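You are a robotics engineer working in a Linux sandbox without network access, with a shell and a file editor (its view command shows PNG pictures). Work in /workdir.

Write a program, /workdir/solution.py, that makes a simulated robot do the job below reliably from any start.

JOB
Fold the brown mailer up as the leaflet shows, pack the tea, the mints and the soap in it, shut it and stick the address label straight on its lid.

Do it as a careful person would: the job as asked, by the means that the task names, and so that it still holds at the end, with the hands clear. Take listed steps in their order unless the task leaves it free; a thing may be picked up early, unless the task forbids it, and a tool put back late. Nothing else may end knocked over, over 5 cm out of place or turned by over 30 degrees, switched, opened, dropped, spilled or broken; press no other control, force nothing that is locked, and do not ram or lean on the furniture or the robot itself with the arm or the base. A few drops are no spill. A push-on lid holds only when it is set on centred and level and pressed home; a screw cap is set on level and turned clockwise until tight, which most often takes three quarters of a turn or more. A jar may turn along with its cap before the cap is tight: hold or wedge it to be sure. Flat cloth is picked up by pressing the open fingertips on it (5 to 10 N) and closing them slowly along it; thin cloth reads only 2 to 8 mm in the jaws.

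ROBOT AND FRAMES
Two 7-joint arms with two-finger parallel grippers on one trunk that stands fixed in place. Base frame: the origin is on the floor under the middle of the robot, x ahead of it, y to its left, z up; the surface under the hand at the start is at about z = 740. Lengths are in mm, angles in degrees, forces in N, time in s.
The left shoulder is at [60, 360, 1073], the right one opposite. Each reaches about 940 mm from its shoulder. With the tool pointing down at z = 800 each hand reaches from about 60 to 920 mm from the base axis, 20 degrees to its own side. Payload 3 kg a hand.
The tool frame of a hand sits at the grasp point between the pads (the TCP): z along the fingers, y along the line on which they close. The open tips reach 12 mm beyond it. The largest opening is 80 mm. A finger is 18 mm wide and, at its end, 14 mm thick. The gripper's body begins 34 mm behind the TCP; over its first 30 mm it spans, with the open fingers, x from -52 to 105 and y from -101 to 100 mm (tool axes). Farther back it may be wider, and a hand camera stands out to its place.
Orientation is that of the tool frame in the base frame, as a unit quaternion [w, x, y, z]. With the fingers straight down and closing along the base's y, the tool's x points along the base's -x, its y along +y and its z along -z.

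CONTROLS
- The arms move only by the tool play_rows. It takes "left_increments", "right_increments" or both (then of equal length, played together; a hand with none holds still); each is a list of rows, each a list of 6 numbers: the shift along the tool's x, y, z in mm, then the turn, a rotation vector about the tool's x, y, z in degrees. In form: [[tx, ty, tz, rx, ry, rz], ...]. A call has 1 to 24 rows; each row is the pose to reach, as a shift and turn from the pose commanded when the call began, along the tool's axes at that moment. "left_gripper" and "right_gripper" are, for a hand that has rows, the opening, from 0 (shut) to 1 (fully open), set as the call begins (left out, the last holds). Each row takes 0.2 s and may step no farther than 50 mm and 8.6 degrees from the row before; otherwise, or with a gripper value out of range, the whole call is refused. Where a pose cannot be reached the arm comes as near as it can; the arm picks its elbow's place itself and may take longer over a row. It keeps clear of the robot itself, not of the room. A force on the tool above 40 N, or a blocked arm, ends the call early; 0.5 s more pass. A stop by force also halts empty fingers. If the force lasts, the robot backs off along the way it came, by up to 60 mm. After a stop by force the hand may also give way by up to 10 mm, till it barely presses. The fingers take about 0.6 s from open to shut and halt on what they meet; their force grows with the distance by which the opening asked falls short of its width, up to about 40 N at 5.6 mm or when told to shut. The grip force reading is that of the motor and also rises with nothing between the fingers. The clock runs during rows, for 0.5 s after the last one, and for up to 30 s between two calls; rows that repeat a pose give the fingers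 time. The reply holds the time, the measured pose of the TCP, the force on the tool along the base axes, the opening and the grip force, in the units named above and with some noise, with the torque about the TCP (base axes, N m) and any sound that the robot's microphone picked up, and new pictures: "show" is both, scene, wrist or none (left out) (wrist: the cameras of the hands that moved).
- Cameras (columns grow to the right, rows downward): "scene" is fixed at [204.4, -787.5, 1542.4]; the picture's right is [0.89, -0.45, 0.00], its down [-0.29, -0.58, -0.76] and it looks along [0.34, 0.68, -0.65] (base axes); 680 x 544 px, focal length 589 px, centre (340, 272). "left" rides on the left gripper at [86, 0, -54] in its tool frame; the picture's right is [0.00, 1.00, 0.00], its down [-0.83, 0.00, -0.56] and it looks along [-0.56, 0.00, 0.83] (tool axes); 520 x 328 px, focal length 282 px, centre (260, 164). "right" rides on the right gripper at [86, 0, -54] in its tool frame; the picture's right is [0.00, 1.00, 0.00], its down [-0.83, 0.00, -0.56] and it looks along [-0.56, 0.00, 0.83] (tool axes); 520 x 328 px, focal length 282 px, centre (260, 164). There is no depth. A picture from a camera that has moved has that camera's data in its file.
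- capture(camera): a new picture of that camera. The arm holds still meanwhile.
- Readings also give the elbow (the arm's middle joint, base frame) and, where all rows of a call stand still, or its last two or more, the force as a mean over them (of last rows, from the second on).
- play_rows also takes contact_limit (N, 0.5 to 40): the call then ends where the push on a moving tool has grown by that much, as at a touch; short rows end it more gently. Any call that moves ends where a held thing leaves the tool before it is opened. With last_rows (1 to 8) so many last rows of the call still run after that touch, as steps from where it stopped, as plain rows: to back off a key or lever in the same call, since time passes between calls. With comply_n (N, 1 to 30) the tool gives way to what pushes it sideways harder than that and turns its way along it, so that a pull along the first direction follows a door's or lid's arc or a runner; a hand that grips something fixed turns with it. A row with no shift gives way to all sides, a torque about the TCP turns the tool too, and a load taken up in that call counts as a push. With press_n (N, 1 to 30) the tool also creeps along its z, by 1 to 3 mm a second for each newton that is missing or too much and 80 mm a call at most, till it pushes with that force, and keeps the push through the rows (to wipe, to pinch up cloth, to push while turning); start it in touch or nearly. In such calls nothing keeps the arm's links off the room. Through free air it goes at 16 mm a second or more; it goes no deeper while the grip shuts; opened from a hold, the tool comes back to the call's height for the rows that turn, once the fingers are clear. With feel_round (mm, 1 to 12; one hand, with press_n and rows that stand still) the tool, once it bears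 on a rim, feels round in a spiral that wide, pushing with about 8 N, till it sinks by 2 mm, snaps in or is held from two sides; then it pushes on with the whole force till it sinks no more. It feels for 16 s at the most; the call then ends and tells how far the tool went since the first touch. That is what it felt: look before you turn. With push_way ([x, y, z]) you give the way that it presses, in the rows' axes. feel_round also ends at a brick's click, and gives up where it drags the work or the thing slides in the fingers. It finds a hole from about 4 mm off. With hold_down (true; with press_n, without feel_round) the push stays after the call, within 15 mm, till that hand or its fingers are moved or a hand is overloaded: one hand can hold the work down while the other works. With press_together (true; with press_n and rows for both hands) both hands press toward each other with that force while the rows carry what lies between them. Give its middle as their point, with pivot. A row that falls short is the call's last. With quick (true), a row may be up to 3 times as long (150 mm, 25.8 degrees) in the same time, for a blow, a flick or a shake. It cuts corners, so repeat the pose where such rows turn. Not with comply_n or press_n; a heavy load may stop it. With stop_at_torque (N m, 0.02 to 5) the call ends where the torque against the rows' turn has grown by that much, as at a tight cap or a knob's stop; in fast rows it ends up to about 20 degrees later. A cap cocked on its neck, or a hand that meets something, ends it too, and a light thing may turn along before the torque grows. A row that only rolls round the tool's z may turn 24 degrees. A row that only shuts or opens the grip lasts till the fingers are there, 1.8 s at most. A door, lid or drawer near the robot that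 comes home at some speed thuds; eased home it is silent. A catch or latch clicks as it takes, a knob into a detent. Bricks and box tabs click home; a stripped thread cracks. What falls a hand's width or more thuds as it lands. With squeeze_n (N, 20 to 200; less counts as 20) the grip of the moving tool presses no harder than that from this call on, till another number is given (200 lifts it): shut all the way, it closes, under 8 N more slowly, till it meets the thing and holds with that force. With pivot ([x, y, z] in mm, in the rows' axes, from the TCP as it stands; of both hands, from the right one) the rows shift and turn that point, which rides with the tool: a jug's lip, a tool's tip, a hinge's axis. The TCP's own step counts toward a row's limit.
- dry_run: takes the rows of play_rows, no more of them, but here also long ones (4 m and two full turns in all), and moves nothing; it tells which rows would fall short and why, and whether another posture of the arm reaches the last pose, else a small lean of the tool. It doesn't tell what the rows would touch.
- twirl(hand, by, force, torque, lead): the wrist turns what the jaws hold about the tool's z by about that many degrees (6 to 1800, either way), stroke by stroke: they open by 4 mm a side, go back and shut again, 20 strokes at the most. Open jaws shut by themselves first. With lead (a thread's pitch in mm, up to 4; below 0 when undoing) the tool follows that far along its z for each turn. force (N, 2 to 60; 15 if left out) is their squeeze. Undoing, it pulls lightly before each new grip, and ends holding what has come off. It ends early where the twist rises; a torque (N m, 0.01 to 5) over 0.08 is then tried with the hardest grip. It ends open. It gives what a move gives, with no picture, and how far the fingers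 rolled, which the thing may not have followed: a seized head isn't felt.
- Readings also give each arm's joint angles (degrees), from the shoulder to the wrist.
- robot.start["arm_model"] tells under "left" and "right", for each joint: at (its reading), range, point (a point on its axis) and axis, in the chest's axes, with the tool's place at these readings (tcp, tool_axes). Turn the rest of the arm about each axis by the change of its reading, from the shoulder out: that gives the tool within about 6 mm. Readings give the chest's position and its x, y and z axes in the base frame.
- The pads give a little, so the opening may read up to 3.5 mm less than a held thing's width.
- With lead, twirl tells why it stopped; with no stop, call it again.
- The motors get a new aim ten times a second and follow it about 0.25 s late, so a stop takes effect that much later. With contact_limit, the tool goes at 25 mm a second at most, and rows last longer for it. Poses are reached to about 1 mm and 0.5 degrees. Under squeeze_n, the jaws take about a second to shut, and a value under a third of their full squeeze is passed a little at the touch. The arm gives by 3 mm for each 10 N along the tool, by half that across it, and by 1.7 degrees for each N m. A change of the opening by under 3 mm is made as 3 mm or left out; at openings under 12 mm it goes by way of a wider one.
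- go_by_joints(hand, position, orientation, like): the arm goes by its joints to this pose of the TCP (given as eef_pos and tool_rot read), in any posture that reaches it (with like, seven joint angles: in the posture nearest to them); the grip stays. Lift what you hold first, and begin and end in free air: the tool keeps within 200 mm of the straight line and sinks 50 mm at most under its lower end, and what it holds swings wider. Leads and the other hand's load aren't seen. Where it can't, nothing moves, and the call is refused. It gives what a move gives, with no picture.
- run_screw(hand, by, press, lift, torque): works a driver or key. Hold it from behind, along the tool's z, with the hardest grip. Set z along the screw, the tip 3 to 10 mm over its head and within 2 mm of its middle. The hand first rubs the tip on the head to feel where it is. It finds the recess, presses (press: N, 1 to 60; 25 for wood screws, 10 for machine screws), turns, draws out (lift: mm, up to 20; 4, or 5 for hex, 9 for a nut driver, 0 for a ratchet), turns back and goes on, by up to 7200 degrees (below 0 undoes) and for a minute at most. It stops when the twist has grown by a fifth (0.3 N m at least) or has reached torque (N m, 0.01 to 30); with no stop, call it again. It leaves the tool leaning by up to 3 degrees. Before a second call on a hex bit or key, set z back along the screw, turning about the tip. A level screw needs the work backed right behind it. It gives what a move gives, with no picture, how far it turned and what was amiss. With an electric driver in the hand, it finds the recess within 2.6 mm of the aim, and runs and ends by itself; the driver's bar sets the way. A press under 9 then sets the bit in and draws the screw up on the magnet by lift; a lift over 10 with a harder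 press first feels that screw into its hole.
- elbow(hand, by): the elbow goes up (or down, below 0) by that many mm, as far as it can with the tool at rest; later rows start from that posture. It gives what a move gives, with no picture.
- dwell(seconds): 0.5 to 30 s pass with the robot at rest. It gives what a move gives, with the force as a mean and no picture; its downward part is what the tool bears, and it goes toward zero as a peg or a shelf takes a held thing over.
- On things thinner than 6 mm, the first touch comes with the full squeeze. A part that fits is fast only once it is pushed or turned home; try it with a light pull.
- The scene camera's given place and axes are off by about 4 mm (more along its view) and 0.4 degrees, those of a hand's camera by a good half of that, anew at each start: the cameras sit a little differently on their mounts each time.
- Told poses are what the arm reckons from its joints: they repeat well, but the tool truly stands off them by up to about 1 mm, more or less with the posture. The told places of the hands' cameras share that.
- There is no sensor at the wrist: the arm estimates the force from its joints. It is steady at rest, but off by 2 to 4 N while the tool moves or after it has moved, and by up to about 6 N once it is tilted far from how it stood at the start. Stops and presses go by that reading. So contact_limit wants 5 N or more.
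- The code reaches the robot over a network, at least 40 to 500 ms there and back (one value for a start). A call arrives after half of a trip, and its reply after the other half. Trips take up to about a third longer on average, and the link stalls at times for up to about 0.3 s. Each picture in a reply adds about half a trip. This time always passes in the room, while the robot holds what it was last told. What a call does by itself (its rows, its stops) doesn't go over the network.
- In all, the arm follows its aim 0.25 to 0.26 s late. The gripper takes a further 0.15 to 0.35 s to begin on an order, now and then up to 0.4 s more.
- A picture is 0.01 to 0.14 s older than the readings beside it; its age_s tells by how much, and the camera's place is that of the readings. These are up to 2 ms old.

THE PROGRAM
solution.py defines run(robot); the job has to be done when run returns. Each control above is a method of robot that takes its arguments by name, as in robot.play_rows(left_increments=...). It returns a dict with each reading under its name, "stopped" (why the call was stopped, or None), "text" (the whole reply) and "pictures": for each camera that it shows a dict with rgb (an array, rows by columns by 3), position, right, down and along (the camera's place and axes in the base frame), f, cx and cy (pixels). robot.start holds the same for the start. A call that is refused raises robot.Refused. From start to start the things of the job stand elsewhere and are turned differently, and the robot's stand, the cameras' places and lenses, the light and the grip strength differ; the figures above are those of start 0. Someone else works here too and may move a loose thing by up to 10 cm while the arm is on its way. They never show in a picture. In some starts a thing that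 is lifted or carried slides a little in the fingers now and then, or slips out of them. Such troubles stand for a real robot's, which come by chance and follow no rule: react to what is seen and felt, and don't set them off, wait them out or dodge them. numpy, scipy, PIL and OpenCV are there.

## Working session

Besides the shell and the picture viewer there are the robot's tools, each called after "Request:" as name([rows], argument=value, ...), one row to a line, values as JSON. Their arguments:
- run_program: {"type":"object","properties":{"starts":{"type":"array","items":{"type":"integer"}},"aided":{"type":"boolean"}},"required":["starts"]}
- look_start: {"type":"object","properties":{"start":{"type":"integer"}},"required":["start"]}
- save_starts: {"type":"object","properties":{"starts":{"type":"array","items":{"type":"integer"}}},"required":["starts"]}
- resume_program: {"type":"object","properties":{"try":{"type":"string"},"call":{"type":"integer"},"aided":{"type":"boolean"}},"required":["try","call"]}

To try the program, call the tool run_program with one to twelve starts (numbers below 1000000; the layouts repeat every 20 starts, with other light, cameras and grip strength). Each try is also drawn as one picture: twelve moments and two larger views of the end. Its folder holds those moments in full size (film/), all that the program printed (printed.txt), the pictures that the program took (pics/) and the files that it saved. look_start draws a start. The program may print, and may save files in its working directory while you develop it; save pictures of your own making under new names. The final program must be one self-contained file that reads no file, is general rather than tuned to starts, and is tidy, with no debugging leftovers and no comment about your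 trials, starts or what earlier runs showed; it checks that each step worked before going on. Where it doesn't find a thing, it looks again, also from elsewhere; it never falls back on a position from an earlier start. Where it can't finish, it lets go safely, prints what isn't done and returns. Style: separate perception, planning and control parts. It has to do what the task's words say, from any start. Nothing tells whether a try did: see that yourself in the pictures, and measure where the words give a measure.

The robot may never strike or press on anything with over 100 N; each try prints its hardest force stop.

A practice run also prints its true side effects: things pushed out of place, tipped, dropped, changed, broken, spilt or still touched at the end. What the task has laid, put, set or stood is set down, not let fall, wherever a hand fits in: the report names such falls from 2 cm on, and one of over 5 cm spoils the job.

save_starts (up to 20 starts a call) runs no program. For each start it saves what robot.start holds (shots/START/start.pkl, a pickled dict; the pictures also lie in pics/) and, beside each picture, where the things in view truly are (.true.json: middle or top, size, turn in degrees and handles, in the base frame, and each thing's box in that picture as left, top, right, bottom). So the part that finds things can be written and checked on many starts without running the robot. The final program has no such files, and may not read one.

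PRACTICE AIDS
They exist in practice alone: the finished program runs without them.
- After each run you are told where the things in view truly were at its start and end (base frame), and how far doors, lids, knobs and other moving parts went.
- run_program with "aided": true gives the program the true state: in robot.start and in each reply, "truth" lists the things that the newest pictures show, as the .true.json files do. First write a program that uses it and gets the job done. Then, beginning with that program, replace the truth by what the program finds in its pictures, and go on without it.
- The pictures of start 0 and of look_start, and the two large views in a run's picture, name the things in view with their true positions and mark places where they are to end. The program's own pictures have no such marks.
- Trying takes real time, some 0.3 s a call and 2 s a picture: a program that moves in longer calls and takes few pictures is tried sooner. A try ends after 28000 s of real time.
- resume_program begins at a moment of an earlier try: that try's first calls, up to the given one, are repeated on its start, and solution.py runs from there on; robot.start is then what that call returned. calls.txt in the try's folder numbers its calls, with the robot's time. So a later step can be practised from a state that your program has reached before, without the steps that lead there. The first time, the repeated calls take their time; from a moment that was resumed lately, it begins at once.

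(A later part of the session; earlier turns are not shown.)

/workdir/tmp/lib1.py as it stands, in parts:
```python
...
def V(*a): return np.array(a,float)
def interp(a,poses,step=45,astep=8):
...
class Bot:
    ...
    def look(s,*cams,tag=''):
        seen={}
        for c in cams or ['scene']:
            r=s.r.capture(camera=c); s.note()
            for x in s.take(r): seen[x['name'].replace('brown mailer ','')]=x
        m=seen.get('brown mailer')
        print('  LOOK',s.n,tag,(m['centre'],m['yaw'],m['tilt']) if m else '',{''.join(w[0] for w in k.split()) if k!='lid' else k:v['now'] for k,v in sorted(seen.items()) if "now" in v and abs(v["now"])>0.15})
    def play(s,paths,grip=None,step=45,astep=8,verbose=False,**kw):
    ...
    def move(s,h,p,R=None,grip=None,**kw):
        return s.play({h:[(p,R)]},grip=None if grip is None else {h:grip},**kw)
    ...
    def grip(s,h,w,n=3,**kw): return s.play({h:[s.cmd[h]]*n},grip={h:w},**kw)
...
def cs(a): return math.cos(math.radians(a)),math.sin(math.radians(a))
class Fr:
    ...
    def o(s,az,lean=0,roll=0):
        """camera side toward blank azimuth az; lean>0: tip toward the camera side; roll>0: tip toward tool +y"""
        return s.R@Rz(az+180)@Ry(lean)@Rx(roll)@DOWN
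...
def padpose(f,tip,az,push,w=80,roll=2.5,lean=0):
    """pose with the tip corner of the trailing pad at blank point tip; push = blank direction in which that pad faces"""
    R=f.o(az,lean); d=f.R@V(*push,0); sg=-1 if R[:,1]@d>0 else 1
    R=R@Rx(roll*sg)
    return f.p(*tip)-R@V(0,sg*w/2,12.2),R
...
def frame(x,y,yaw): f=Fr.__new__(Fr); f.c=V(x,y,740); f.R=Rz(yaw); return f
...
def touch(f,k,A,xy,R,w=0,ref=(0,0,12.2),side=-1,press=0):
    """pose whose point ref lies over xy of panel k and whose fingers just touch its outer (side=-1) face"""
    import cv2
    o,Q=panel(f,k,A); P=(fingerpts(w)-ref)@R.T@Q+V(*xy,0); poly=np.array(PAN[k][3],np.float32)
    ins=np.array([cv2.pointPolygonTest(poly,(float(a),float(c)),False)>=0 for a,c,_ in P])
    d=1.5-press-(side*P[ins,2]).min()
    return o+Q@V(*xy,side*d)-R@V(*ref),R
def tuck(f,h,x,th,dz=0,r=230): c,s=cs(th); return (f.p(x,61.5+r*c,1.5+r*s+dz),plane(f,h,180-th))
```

```bash
cd /workdir; cat >> tmp/lib1.py <<'E'
def tab(T,t): T=np.array(T,float); return [float(np.interp(t,T[:,0],T[:,j])) for j in range(1,T.shape[1])]
BE=[(-8,5,-33,5,47,85),(20,0,-34,0,45,83),(45,-35,-33,-6,45,80),(90,-72,-16,6,47,74),(130,-75,-11,0,47,72),(162,-90,-21,0,44,72)]
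def backear(f,ph,w=80):
    az,lean,roll,v,th=tab(BE,ph); u=min(45,61.5-(v-33)*.571-12)
    return touch(f,'rbe',{'bw':th,'rbe':ph},(100+v,61.5+u),f.o(az,lean,roll),w,ref=(0,-w/2-3,12.2)),th
def se(f,a,r,roll,w=80,ov=0,y=0): c,s=cs(a); return padpose(f,(103.2+r*c+1.5*s,y,r*s+1.5-1.5*c-ov),-90,(-1,0),roll=roll,w=w)
E
./mk 039 78 <<'E'
def run(robot):
    b=Bot(robot); f=frame(441,-37,-99); X=-60
    T=lambda th,dz=0,r=230:tuck(f,'left',X,th,dz,r)
    b.move('right',f.p(230,0,160),f.o(-20))
    b.play({'left':[(f.p(X,0,290),f.o(180)),T(64,0,285)]},grip={'left':60}); b.play({'left':[T(61)]},step=15); b.grip('left',0,n=4,verbose=True); b.look(tag='tuck')
    b.play({'left':[T(a,-1) for a in range(64,86,3)]+[T(85,-5)]},verbose=True); b.look(tag='85')
    (p,R),th=backear(f,-8)
    b.play({'right':[(p+f.R@V(70,0,70),R),(p+f.R@V(35,0,10),R),(p,R)]},grip={'right':80})
    for rng in (range(-5,46,5),range(50,91,5),list(range(95,161,5))+[162],range(150,69,-10)):
        P=[backear(f,a) for a in rng]
        b.play({'right':[x[0] for x in P],'left':[T(x[1],-5) for x in P]},verbose=True,astep=8.5); b.look(tag='ear %d'%rng[-1])
    b.play({'right':[(f.p(170,-20,110),f.o(-90))]}); b.play({'left':[T(a,-5) for a in range(78,91,3)]},verbose=True); b.look(tag='90')
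    p,R=se(f,0,146,2.5,ov=-.6); b.play({'right':[(p+V(0,0,70),R),(p+V(0,0,5),R)]}); b.move('right',p-V(0,0,.7),step=1,verbose=True)
    b.move('right',se(f,0,132.5,2.5,ov=.1)[0],step=1,verbose=True); b.look(tag='preload')
    b.play({'right':[se(f,a,132.5,min(2.5+a,20),ov=-.6) for a in (0,.5,1,2,3,4,5.5,7,8.5,10,*range(12,41,2))]},verbose=True); b.look(tag='40')
    b.play({'right':[se(f,a,np.interp(a,[40,70],[132.5,122]),20) for a in range(43,86,3)]},verbose=True); b.look(tag='85')
    b.play({'right':[se(f,a,np.interp(a,[30,45,70],[150,132,122]),20) for a in range(80,29,-5)]},verbose=True); b.look(tag='free')
E
python dev/fake.py 9
```

```text
calls 108 flagged 8
[call 91] gap (-50.9, 'body', 'l6') low (62.3, 'shank', 'right') short 0.0 {'l': [-19, 68, 81, 86, -52, 94, -36], 'r': [58, 40, -16, 106, 163, -24, -109]}
[call 93] gap (-32.4, 'body', 'l6') low (64.0, 'shank', 'right') short 0.0 {'l': [-24, 66, 83, 95, -55, 89, -32], 'r': [53, 22, -13, 134, 157, -2, -141]}
[call 102] gap (93.7, 'lamp', 'l6') low (17.2, 'shank', 'right') short 0.0 {'r': [-38, 30, 57, 133, 164, -23, -143]}
[call 103] gap (99.5, 'lamp', 'body') low (97.3, 'shank', 'right') short 0.0 {'r': [-38, 30, 58, 133, 164, -23, -143]}
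```

```bash
cd /workdir; ls; ls dev tmp; ls runs | tail -5
```

```text
dev
log.txt
mk
pics
runs
shots
solution.py
start0
state.txt
tmp
dev:
fake.py
geo.py
kin.py
opt.py

tmp:
a.png
b.png
body.py
lay.py
lib0.py
lib1.py
mont.py
rect.py
s1.py
sc0.png
sc12.png
sc18.png
sc6.png
t2.py
t3.py
t4.py
truth.py
035_start9
036_start9
037_start9
038_start9
039_start9
```

```bash
cd /workdir; cat solution.py
```

```text
import numpy as np, math
from scipy.spatial.transform import Rotation as Rot
RESUME=None
def q2R(q): return Rot.from_quat([q[1],q[2],q[3],q[0]]).as_matrix()
def unit(v): v=np.asarray(v,float); return v/np.linalg.norm(v)
def Rz(d): return Rot.from_euler('z',d,degrees=True).as_matrix()
def Rx(d): return Rot.from_euler('x',d,degrees=True).as_matrix()
def Ry(d): return Rot.from_euler('y',d,degrees=True).as_matrix()
DOWN=np.array([[-1,0,0],[0,1,0],[0,0,-1.]])
def V(*a): return np.array(a,float)
def interp(a,poses,step=45,astep=8):
    out=[]; p0,R0=a
    for p,R in poses:
        p=np.asarray(p,float); R=R0 if R is None else R
        rv=Rot.from_matrix(R0.T@R).as_rotvec()
        n=max(1,math.ceil(np.linalg.norm(p-p0)/step),math.ceil(np.degrees(np.linalg.norm(rv))/astep))
        out+=[(p0+(p-p0)*i/n,R0@Rot.from_rotvec(rv*i/n).as_matrix()) for i in range(1,n+1)]
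        p0,R0=p,R
    return out
class Bot:
    def __init__(s,robot):
        s.r=robot; s.last=robot.start; s.cmd={}; s.T={}; s.n=RESUME[0] if RESUME else 0
        for h in('left','right'):
            if RESUME: s.cmd[h]=tuple(np.array(x) for x in RESUME[1][h])
            else: s.sync(h)
        s.take(robot.start)
    def note(s):
        s.n+=1
        with open('state.txt','a') as o: o.write(repr((s.n,{h:[x.round(6).tolist() for x in s.cmd[h]] for h in s.cmd},{h:list(s.last[h+'_joint angles']) for h in s.cmd}))+'\n')
    def call(s,name,**kw):
        s.last=getattr(s.r,name)(**kw)
        if name!='dwell': s.sync(kw['hand'])
        s.note(); return s.last
    def meas(s,h): return (np.array(s.last[h+'_eef_pos'],float),q2R(s.last[h+'_tool_rot']))
    def sync(s,h): s.cmd[h]=s.meas(h)
    def take(s,r):
        t=r.get('truth') or []
        t=t['things'] if isinstance(t,dict) else t
        for x in t: s.T[x['name'].replace('brown mailer ','')]=x
        return t
    def look(s,*cams,tag=''):
        seen={}
        for c in cams or ['scene']:
            r=s.r.capture(camera=c); s.note()
            for x in s.take(r): seen[x['name'].replace('brown mailer ','')]=x
        m=seen.get('brown mailer')
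        print('  LOOK',s.n,tag,(m['centre'],m['yaw'],m['tilt']) if m else '',{''.join(w[0] for w in k.split()) if k!='lid' else k:v['now'] for k,v in sorted(seen.items()) if "now" in v and abs(v["now"])>0.15})
    def play(s,paths,grip=None,step=45,astep=8,verbose=False,**kw):
        P={h:interp(s.cmd[h],p,step,astep) for h,p in paths.items()}
        n=max(len(p) for p in P.values())
        for h in P: P[h]+=[P[h][-1]]*(n-len(P[h]))
        for i in range(0,n,24):
            a={}
            for h in P:
                p0,R0=s.cmd[h]
                a[h+'_increments']=[[float(v) for v in list(R0.T@(p-p0))+list(Rot.from_matrix(R0.T@R).as_rotvec(degrees=True))] for p,R in P[h][i:i+24]]
                if grip and h in grip and i==0: a[h+'_gripper']=grip[h]/80
            s.last=s.r.play_rows(**a,**kw)
            for h in P: s.cmd[h]=P[h][i:i+24][-1]
            s.note()
            extra=[l for l in s.last['text'].split('\n') if not l.startswith(('time','left_','right_','chest','left joints','right joints','stops so far'))]
            if extra: print('   TXT',extra)
            if 'out of reach' in s.last['text'] or (s.last['stopped'] and 'contact_limit' not in kw):
                for h in P: s.rep(h)
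                raise RuntimeError('short')
            if s.last['stopped']:
                for h in P: s.sync(h)
                break
        if verbose:
            for h in P: s.rep(h)
        return s.last
    def rep(s,h,tag=''):
        p,R=s.meas(h); c,Rc=s.cmd[h]
        print(f"  {tag} #{s.n} {h} p={p} err={np.round(p-c,1)} rerr={np.round(Rot.from_matrix(R@Rc.T).as_rotvec(degrees=True),1)} F={s.last[h+'_wrist_force']} w={s.last[h+'_grip_width']} g={s.last[h+'_grip_force']}")
    def move(s,h,p,R=None,grip=None,**kw):
        return s.play({h:[(p,R)]},grip=None if grip is None else {h:grip},**kw)
    def rel(s,h,d,**kw): return s.move(h,s.cmd[h][0]+d,**kw)
    def grip(s,h,w,n=3,**kw): return s.play({h:[s.cmd[h]]*n},grip={h:w},**kw)
def about(pose,c,Rm):
    p,R=pose; return (c+Rm@(p-c),Rm@R)
def cs(a): return math.cos(math.radians(a)),math.sin(math.radians(a))
class Fr:
    def __init__(s,b):
        m=b.T['brown mailer']; s.c=V(m['centre'][0],m['centre'][1],740); s.R=Rz(m['yaw'])
    def p(s,x,y,z): return s.c+s.R@V(x,y,z)
    def o(s,az,lean=0,roll=0):
        """camera side toward blank azimuth az; lean>0: tip toward the camera side; roll>0: tip toward tool +y"""
        return s.R@Rz(az+180)@Ry(lean)@Rx(roll)@DOWN
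def zs(b): return {''.join(w[0] for w in k.split()):v['centre'][2] for k,v in b.T.items() if 'now' in v and v['centre'][2]>742}
def padpose(f,tip,az,push,w=80,roll=2.5,lean=0):
    """pose with the tip corner of the trailing pad at blank point tip; push = blank direction in which that pad faces"""
    R=f.o(az,lean); d=f.R@V(*push,0); sg=-1 if R[:,1]@d>0 else 1
    R=R@Rx(roll*sg)
    return f.p(*tip)-R@V(0,sg*w/2,12.2),R
_log=open('log.txt','w')
def print(*a): _log.write(' '.join(str(x) for x in a)+'\n'); _log.flush()
def hold(b,f,h,x,y,R,depth=8,w=80):
    b.move(h,f.p(x,y,110),R,grip=w); b.move(h,f.p(x,y,30)); b.move(h,f.p(x,y,18))
    b.move(h,f.p(x,y,15.2-depth),step=1.2,verbose=True)
def ang(b,k): return b.T[k]['now']
def frame(x,y,yaw): f=Fr.__new__(Fr); f.c=V(x,y,740); f.R=Rz(yaw); return f
def plane(f,h,ps,az=None):
    """closing along blank y, fingers along a panel at angle ps from the front"""
    return padpose(f,(0,0,0),(180 if h=='left' else 0) if az is None else az,(0,1),roll=90-ps)[1]
def drag(b,f,g,h='right'):
    az=0 if h=='right' else 180
    hold(b,f,h,0,20,f.o(az),depth=3)
    b.move(h,g.p(0,20,12.2),g.o(az),step=6,astep=2,verbose=True); b.rel(h,V(0,0,60))
def fe(f,x,a,r,roll,w=80,ov=0): c,s=cs(a); return padpose(f,(x,61.5-r*c-1.5*s,r*s+1.5-1.5*c-ov),180,(0,1),roll=roll,w=w)
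def press_back(b,f,x):
    b.move('right',f.p(x,90,30)); b.move('right',f.p(x,90,19)); b.move('right',f.p(x,86,10),step=1.2,verbose=True)
def pass1(b,f):
    e=lambda a,r,roll:fe(f,-25,a,r,roll,ov=-0.6)
    p,R=e(0,195,2.5); RH=f.o(-90,35)
    b.play({'right':[(f.p(-15,90,80),RH)]},grip={'right':80})
    press_back(b,f,-15)
    goj(b,'left',p+V(0,100,130),R,[-16,27,61,139,-47,35,-7]); b.play({'left':[(p+V(0,0,60),R)]},grip={'left':80})
    b.move('left',p+V(0,0,20)); b.move('left',p+V(0,0,4))
    b.move('left',e(0,191,2.5)[0]-V(0,0,0.7),step=1,verbose=True)
    b.move('left',e(0,180.5,2.5)[0]-V(0,0,0.7),step=1,verbose=True)
    ro=lambda a:min(2.5+a,15)
    b.play({'left':[e(a,180.5,ro(a)) for a in (0,.5,1,2,3,4,5.5,7,8.5,10,*range(12,41,2))]},verbose=True); b.look(tag='40')
    b.play({'left':[e(a,np.interp(a,[14,22,40],[196,184,180.5]),ro(a)) for a in np.arange(38,13,-2)]},verbose=True); b.look(tag='free')
def swing(f,x,be,lead=0,dz=0,r=53):
    c,s=cs(be); C,S=cs(be+lead); return (f.p(x,61.5-123*c-r*C,1.5+123*s+r*S+dz),plane(f,'left',be+lead))
def R2q(R): x,y,z,w=Rot.from_matrix(R).as_quat(); return [float(w),float(x),float(y),float(z)]
def goj(b,h,p,R,like):
    b.call('go_by_joints',hand=h,position=[float(v) for v in p],orientation=R2q(R),like=[float(v) for v in like]); b.cmd[h]=b.meas(h)
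def rotax(ax,d): return Rot.from_rotvec(np.array(ax,float)*d,degrees=True).as_matrix()
def rectp(x0,x1,y0,y1): return [(x0,y0),(x1,y0),(x1,y1),(x0,y1)]
PAN={'base':(None,None,None,rectp(-103,103,-61.5,61.5)),
 'fw':('base',(0,-61.5),(-1,0),rectp(-101,101,-126.7,-61.5)),'bw':('base',(0,61.5),(1,0),rectp(-101,101,61.5,126.6)),
 'lid':('bw',(0,126.6),(1,0),rectp(-93,93,126.6,246)),'tf':('lid',(0,246.1),(1,0),[(-87.3,246),(87.3,246),(87.3,285),(82,298),(68,304),(-68,304),(-82,298),(-87.3,285)])}
for k,sg in(('r',1),('l',-1)):
    m=lambda P,sy=1:[(sg*x,sy*y) for x,y in P]; ax=(0,-sg)
    ear=[(101,65),(154,65),(157.5,68.5),(157.5,109),(133,123),(101,125)]
    PAN[k+'fe']=('fw',(sg*99.9,0),ax,m(ear,-1)); PAN[k+'be']=('bw',(sg*99.9,0),ax,m(ear))
    PAN[k+'ow']=('base',(sg*103.2,0),ax,m(rectp(103.2,168.3,-63,63))); PAN[k+'wt']=(k+'ow',(sg*168.3,0),ax,m(rectp(168.3,175,-59.3,59.3)))
    PAN[k+'iw']=(k+'wt',(sg*175,0),ax,m([(175,-59),(238.3,-56.3),(238.3,56.3),(175,59)]))
    PAN[k+'lw']=('lid',(sg*92,0),ax,m([(93,129.5),(100,129.5),(112,135),(125,146),(137,161),(148,179),(148,220),(93,239)]))
def panel(f,k,A):
    par,piv,ax,_=PAN[k]
    if par is None: return f.p(0,0,1.5),f.R
    p,R=panel(f,par,A); Q=rotax((*ax,0),A.get(k,0)); v=V(*piv,0); return p+R@(v-Q@v),R@Q
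def fingerpts(w):
    z=np.arange(12.2,-34,-1.);o=np.interp(-z,[5,22],[14.2,26]);i=np.interp(-z,[5,5.1,22],[0,8,12]);x=np.interp(-z,[5,22],[8.8,10.5])
    return np.vstack([np.c_[a*x,s*(w/2+y),z] for a in(-1,1) for s in(-1,1) for y in(o,i)])
def touch(f,k,A,xy,R,w=0,ref=(0,0,12.2),side=-1,press=0):
    """pose whose point ref lies over xy of panel k and whose fingers just touch its outer (side=-1) face"""
    import cv2
    o,Q=panel(f,k,A); P=(fingerpts(w)-ref)@R.T@Q+V(*xy,0); poly=np.array(PAN[k][3],np.float32)
    ins=np.array([cv2.pointPolygonTest(poly,(float(a),float(c)),False)>=0 for a,c,_ in P])
    d=1.5-press-(side*P[ins,2]).min()
    return o+Q@V(*xy,side*d)-R@V(*ref),R
def tuck(f,h,x,th,dz=0,r=230): c,s=cs(th); return (f.p(x,61.5+r*c,1.5+r*s+dz),plane(f,h,180-th))
def tab(T,t): T=np.array(T,float); return [float(np.interp(t,T[:,0],T[:,j])) for j in range(1,T.shape[1])]
BE=[(-8,5,-33,5,47,85),(20,0,-34,0,45,83),(45,-35,-33,-6,45,80),(90,-72,-16,6,47,74),(130,-75,-11,0,47,72),(162,-90,-21,0,44,72)]
def backear(f,ph,w=80):
    az,lean,roll,v,th=tab(BE,ph); u=min(45,61.5-(v-33)*.571-12)
    return touch(f,'rbe',{'bw':th,'rbe':ph},(100+v,61.5+u),f.o(az,lean,roll),w,ref=(0,-w/2-3,12.2)),th
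def se(f,a,r,roll,w=80,ov=0,y=0): c,s=cs(a); return padpose(f,(103.2+r*c+1.5*s,y,r*s+1.5-1.5*c-ov),-90,(-1,0),roll=roll,w=w)
RESUME=(78, {'left': [[378.714131, 46.56242, 842.141613], [[0.156434, 0.962374, 0.222182], [0.987688, -0.152425, -0.03519], [0.0, 0.224951, -0.97437]]], 'right': [[393.284831, -162.548319, 852.2], [[-0.156434, -0.987688, 0.0], [-0.987688, 0.156434, 0.0], [0.0, 0.0, -1.0]]]}, {'left': [-42.9, 61.4, 81.1, 145.9, -95.0, 62.2, 6.2], 'right': [19.7, 0.4, 10.9, 158.7, 0.0, 20.9, -50.3]})
def run(robot):
    b=Bot(robot); f=frame(441,-37,-99); X=-60
    T=lambda th,dz=0,r=230:tuck(f,'left',X,th,dz,r)
    b.move('right',f.p(230,0,160),f.o(-20))
    b.play({'left':[(f.p(X,0,290),f.o(180)),T(64,0,285)]},grip={'left':60}); b.play({'left':[T(61)]},step=15); b.grip('left',0,n=4,verbose=True); b.look(tag='tuck')
    b.play({'left':[T(a,-1) for a in range(64,86,3)]+[T(85,-5)]},verbose=True); b.look(tag='85')
    (p,R),th=backear(f,-8)
    b.play({'right':[(p+f.R@V(70,0,70),R),(p+f.R@V(35,0,10),R),(p,R)]},grip={'right':80})
    for rng in (range(-5,46,5),range(50,91,5),list(range(95,161,5))+[162],range(150,69,-10)):
        P=[backear(f,a) for a in rng]
        b.play({'right':[x[0] for x in P],'left':[T(x[1],-5) for x in P]},verbose=True,astep=8.5); b.look(tag='ear %d'%rng[-1])
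    b.play({'right':[(f.p(170,-20,110),f.o(-90))]}); b.play({'left':[T(a,-5) for a in range(78,91,3)]},verbose=True); b.look(tag='90')
    p,R=se(f,0,146,2.5,ov=-.6); b.play({'right':[(p+V(0,0,70),R),(p+V(0,0,5),R)]}); b.move('right',p-V(0,0,.7),step=1,verbose=True)
    b.move('right',se(f,0,132.5,2.5,ov=.1)[0],step=1,verbose=True); b.look(tag='preload')
    b.play({'right':[se(f,a,132.5,min(2.5+a,20),ov=-.6) for a in (0,.5,1,2,3,4,5.5,7,8.5,10,*range(12,41,2))]},verbose=True); b.look(tag='40')
    b.play({'right':[se(f,a,np.interp(a,[40,70],[132.5,122]),20) for a in range(43,86,3)]},verbose=True); b.look(tag='85')
    b.play({'right':[se(f,a,np.interp(a,[30,45,70],[150,132,122]),20) for a in range(80,29,-5)]},verbose=True); b.look(tag='free')
```

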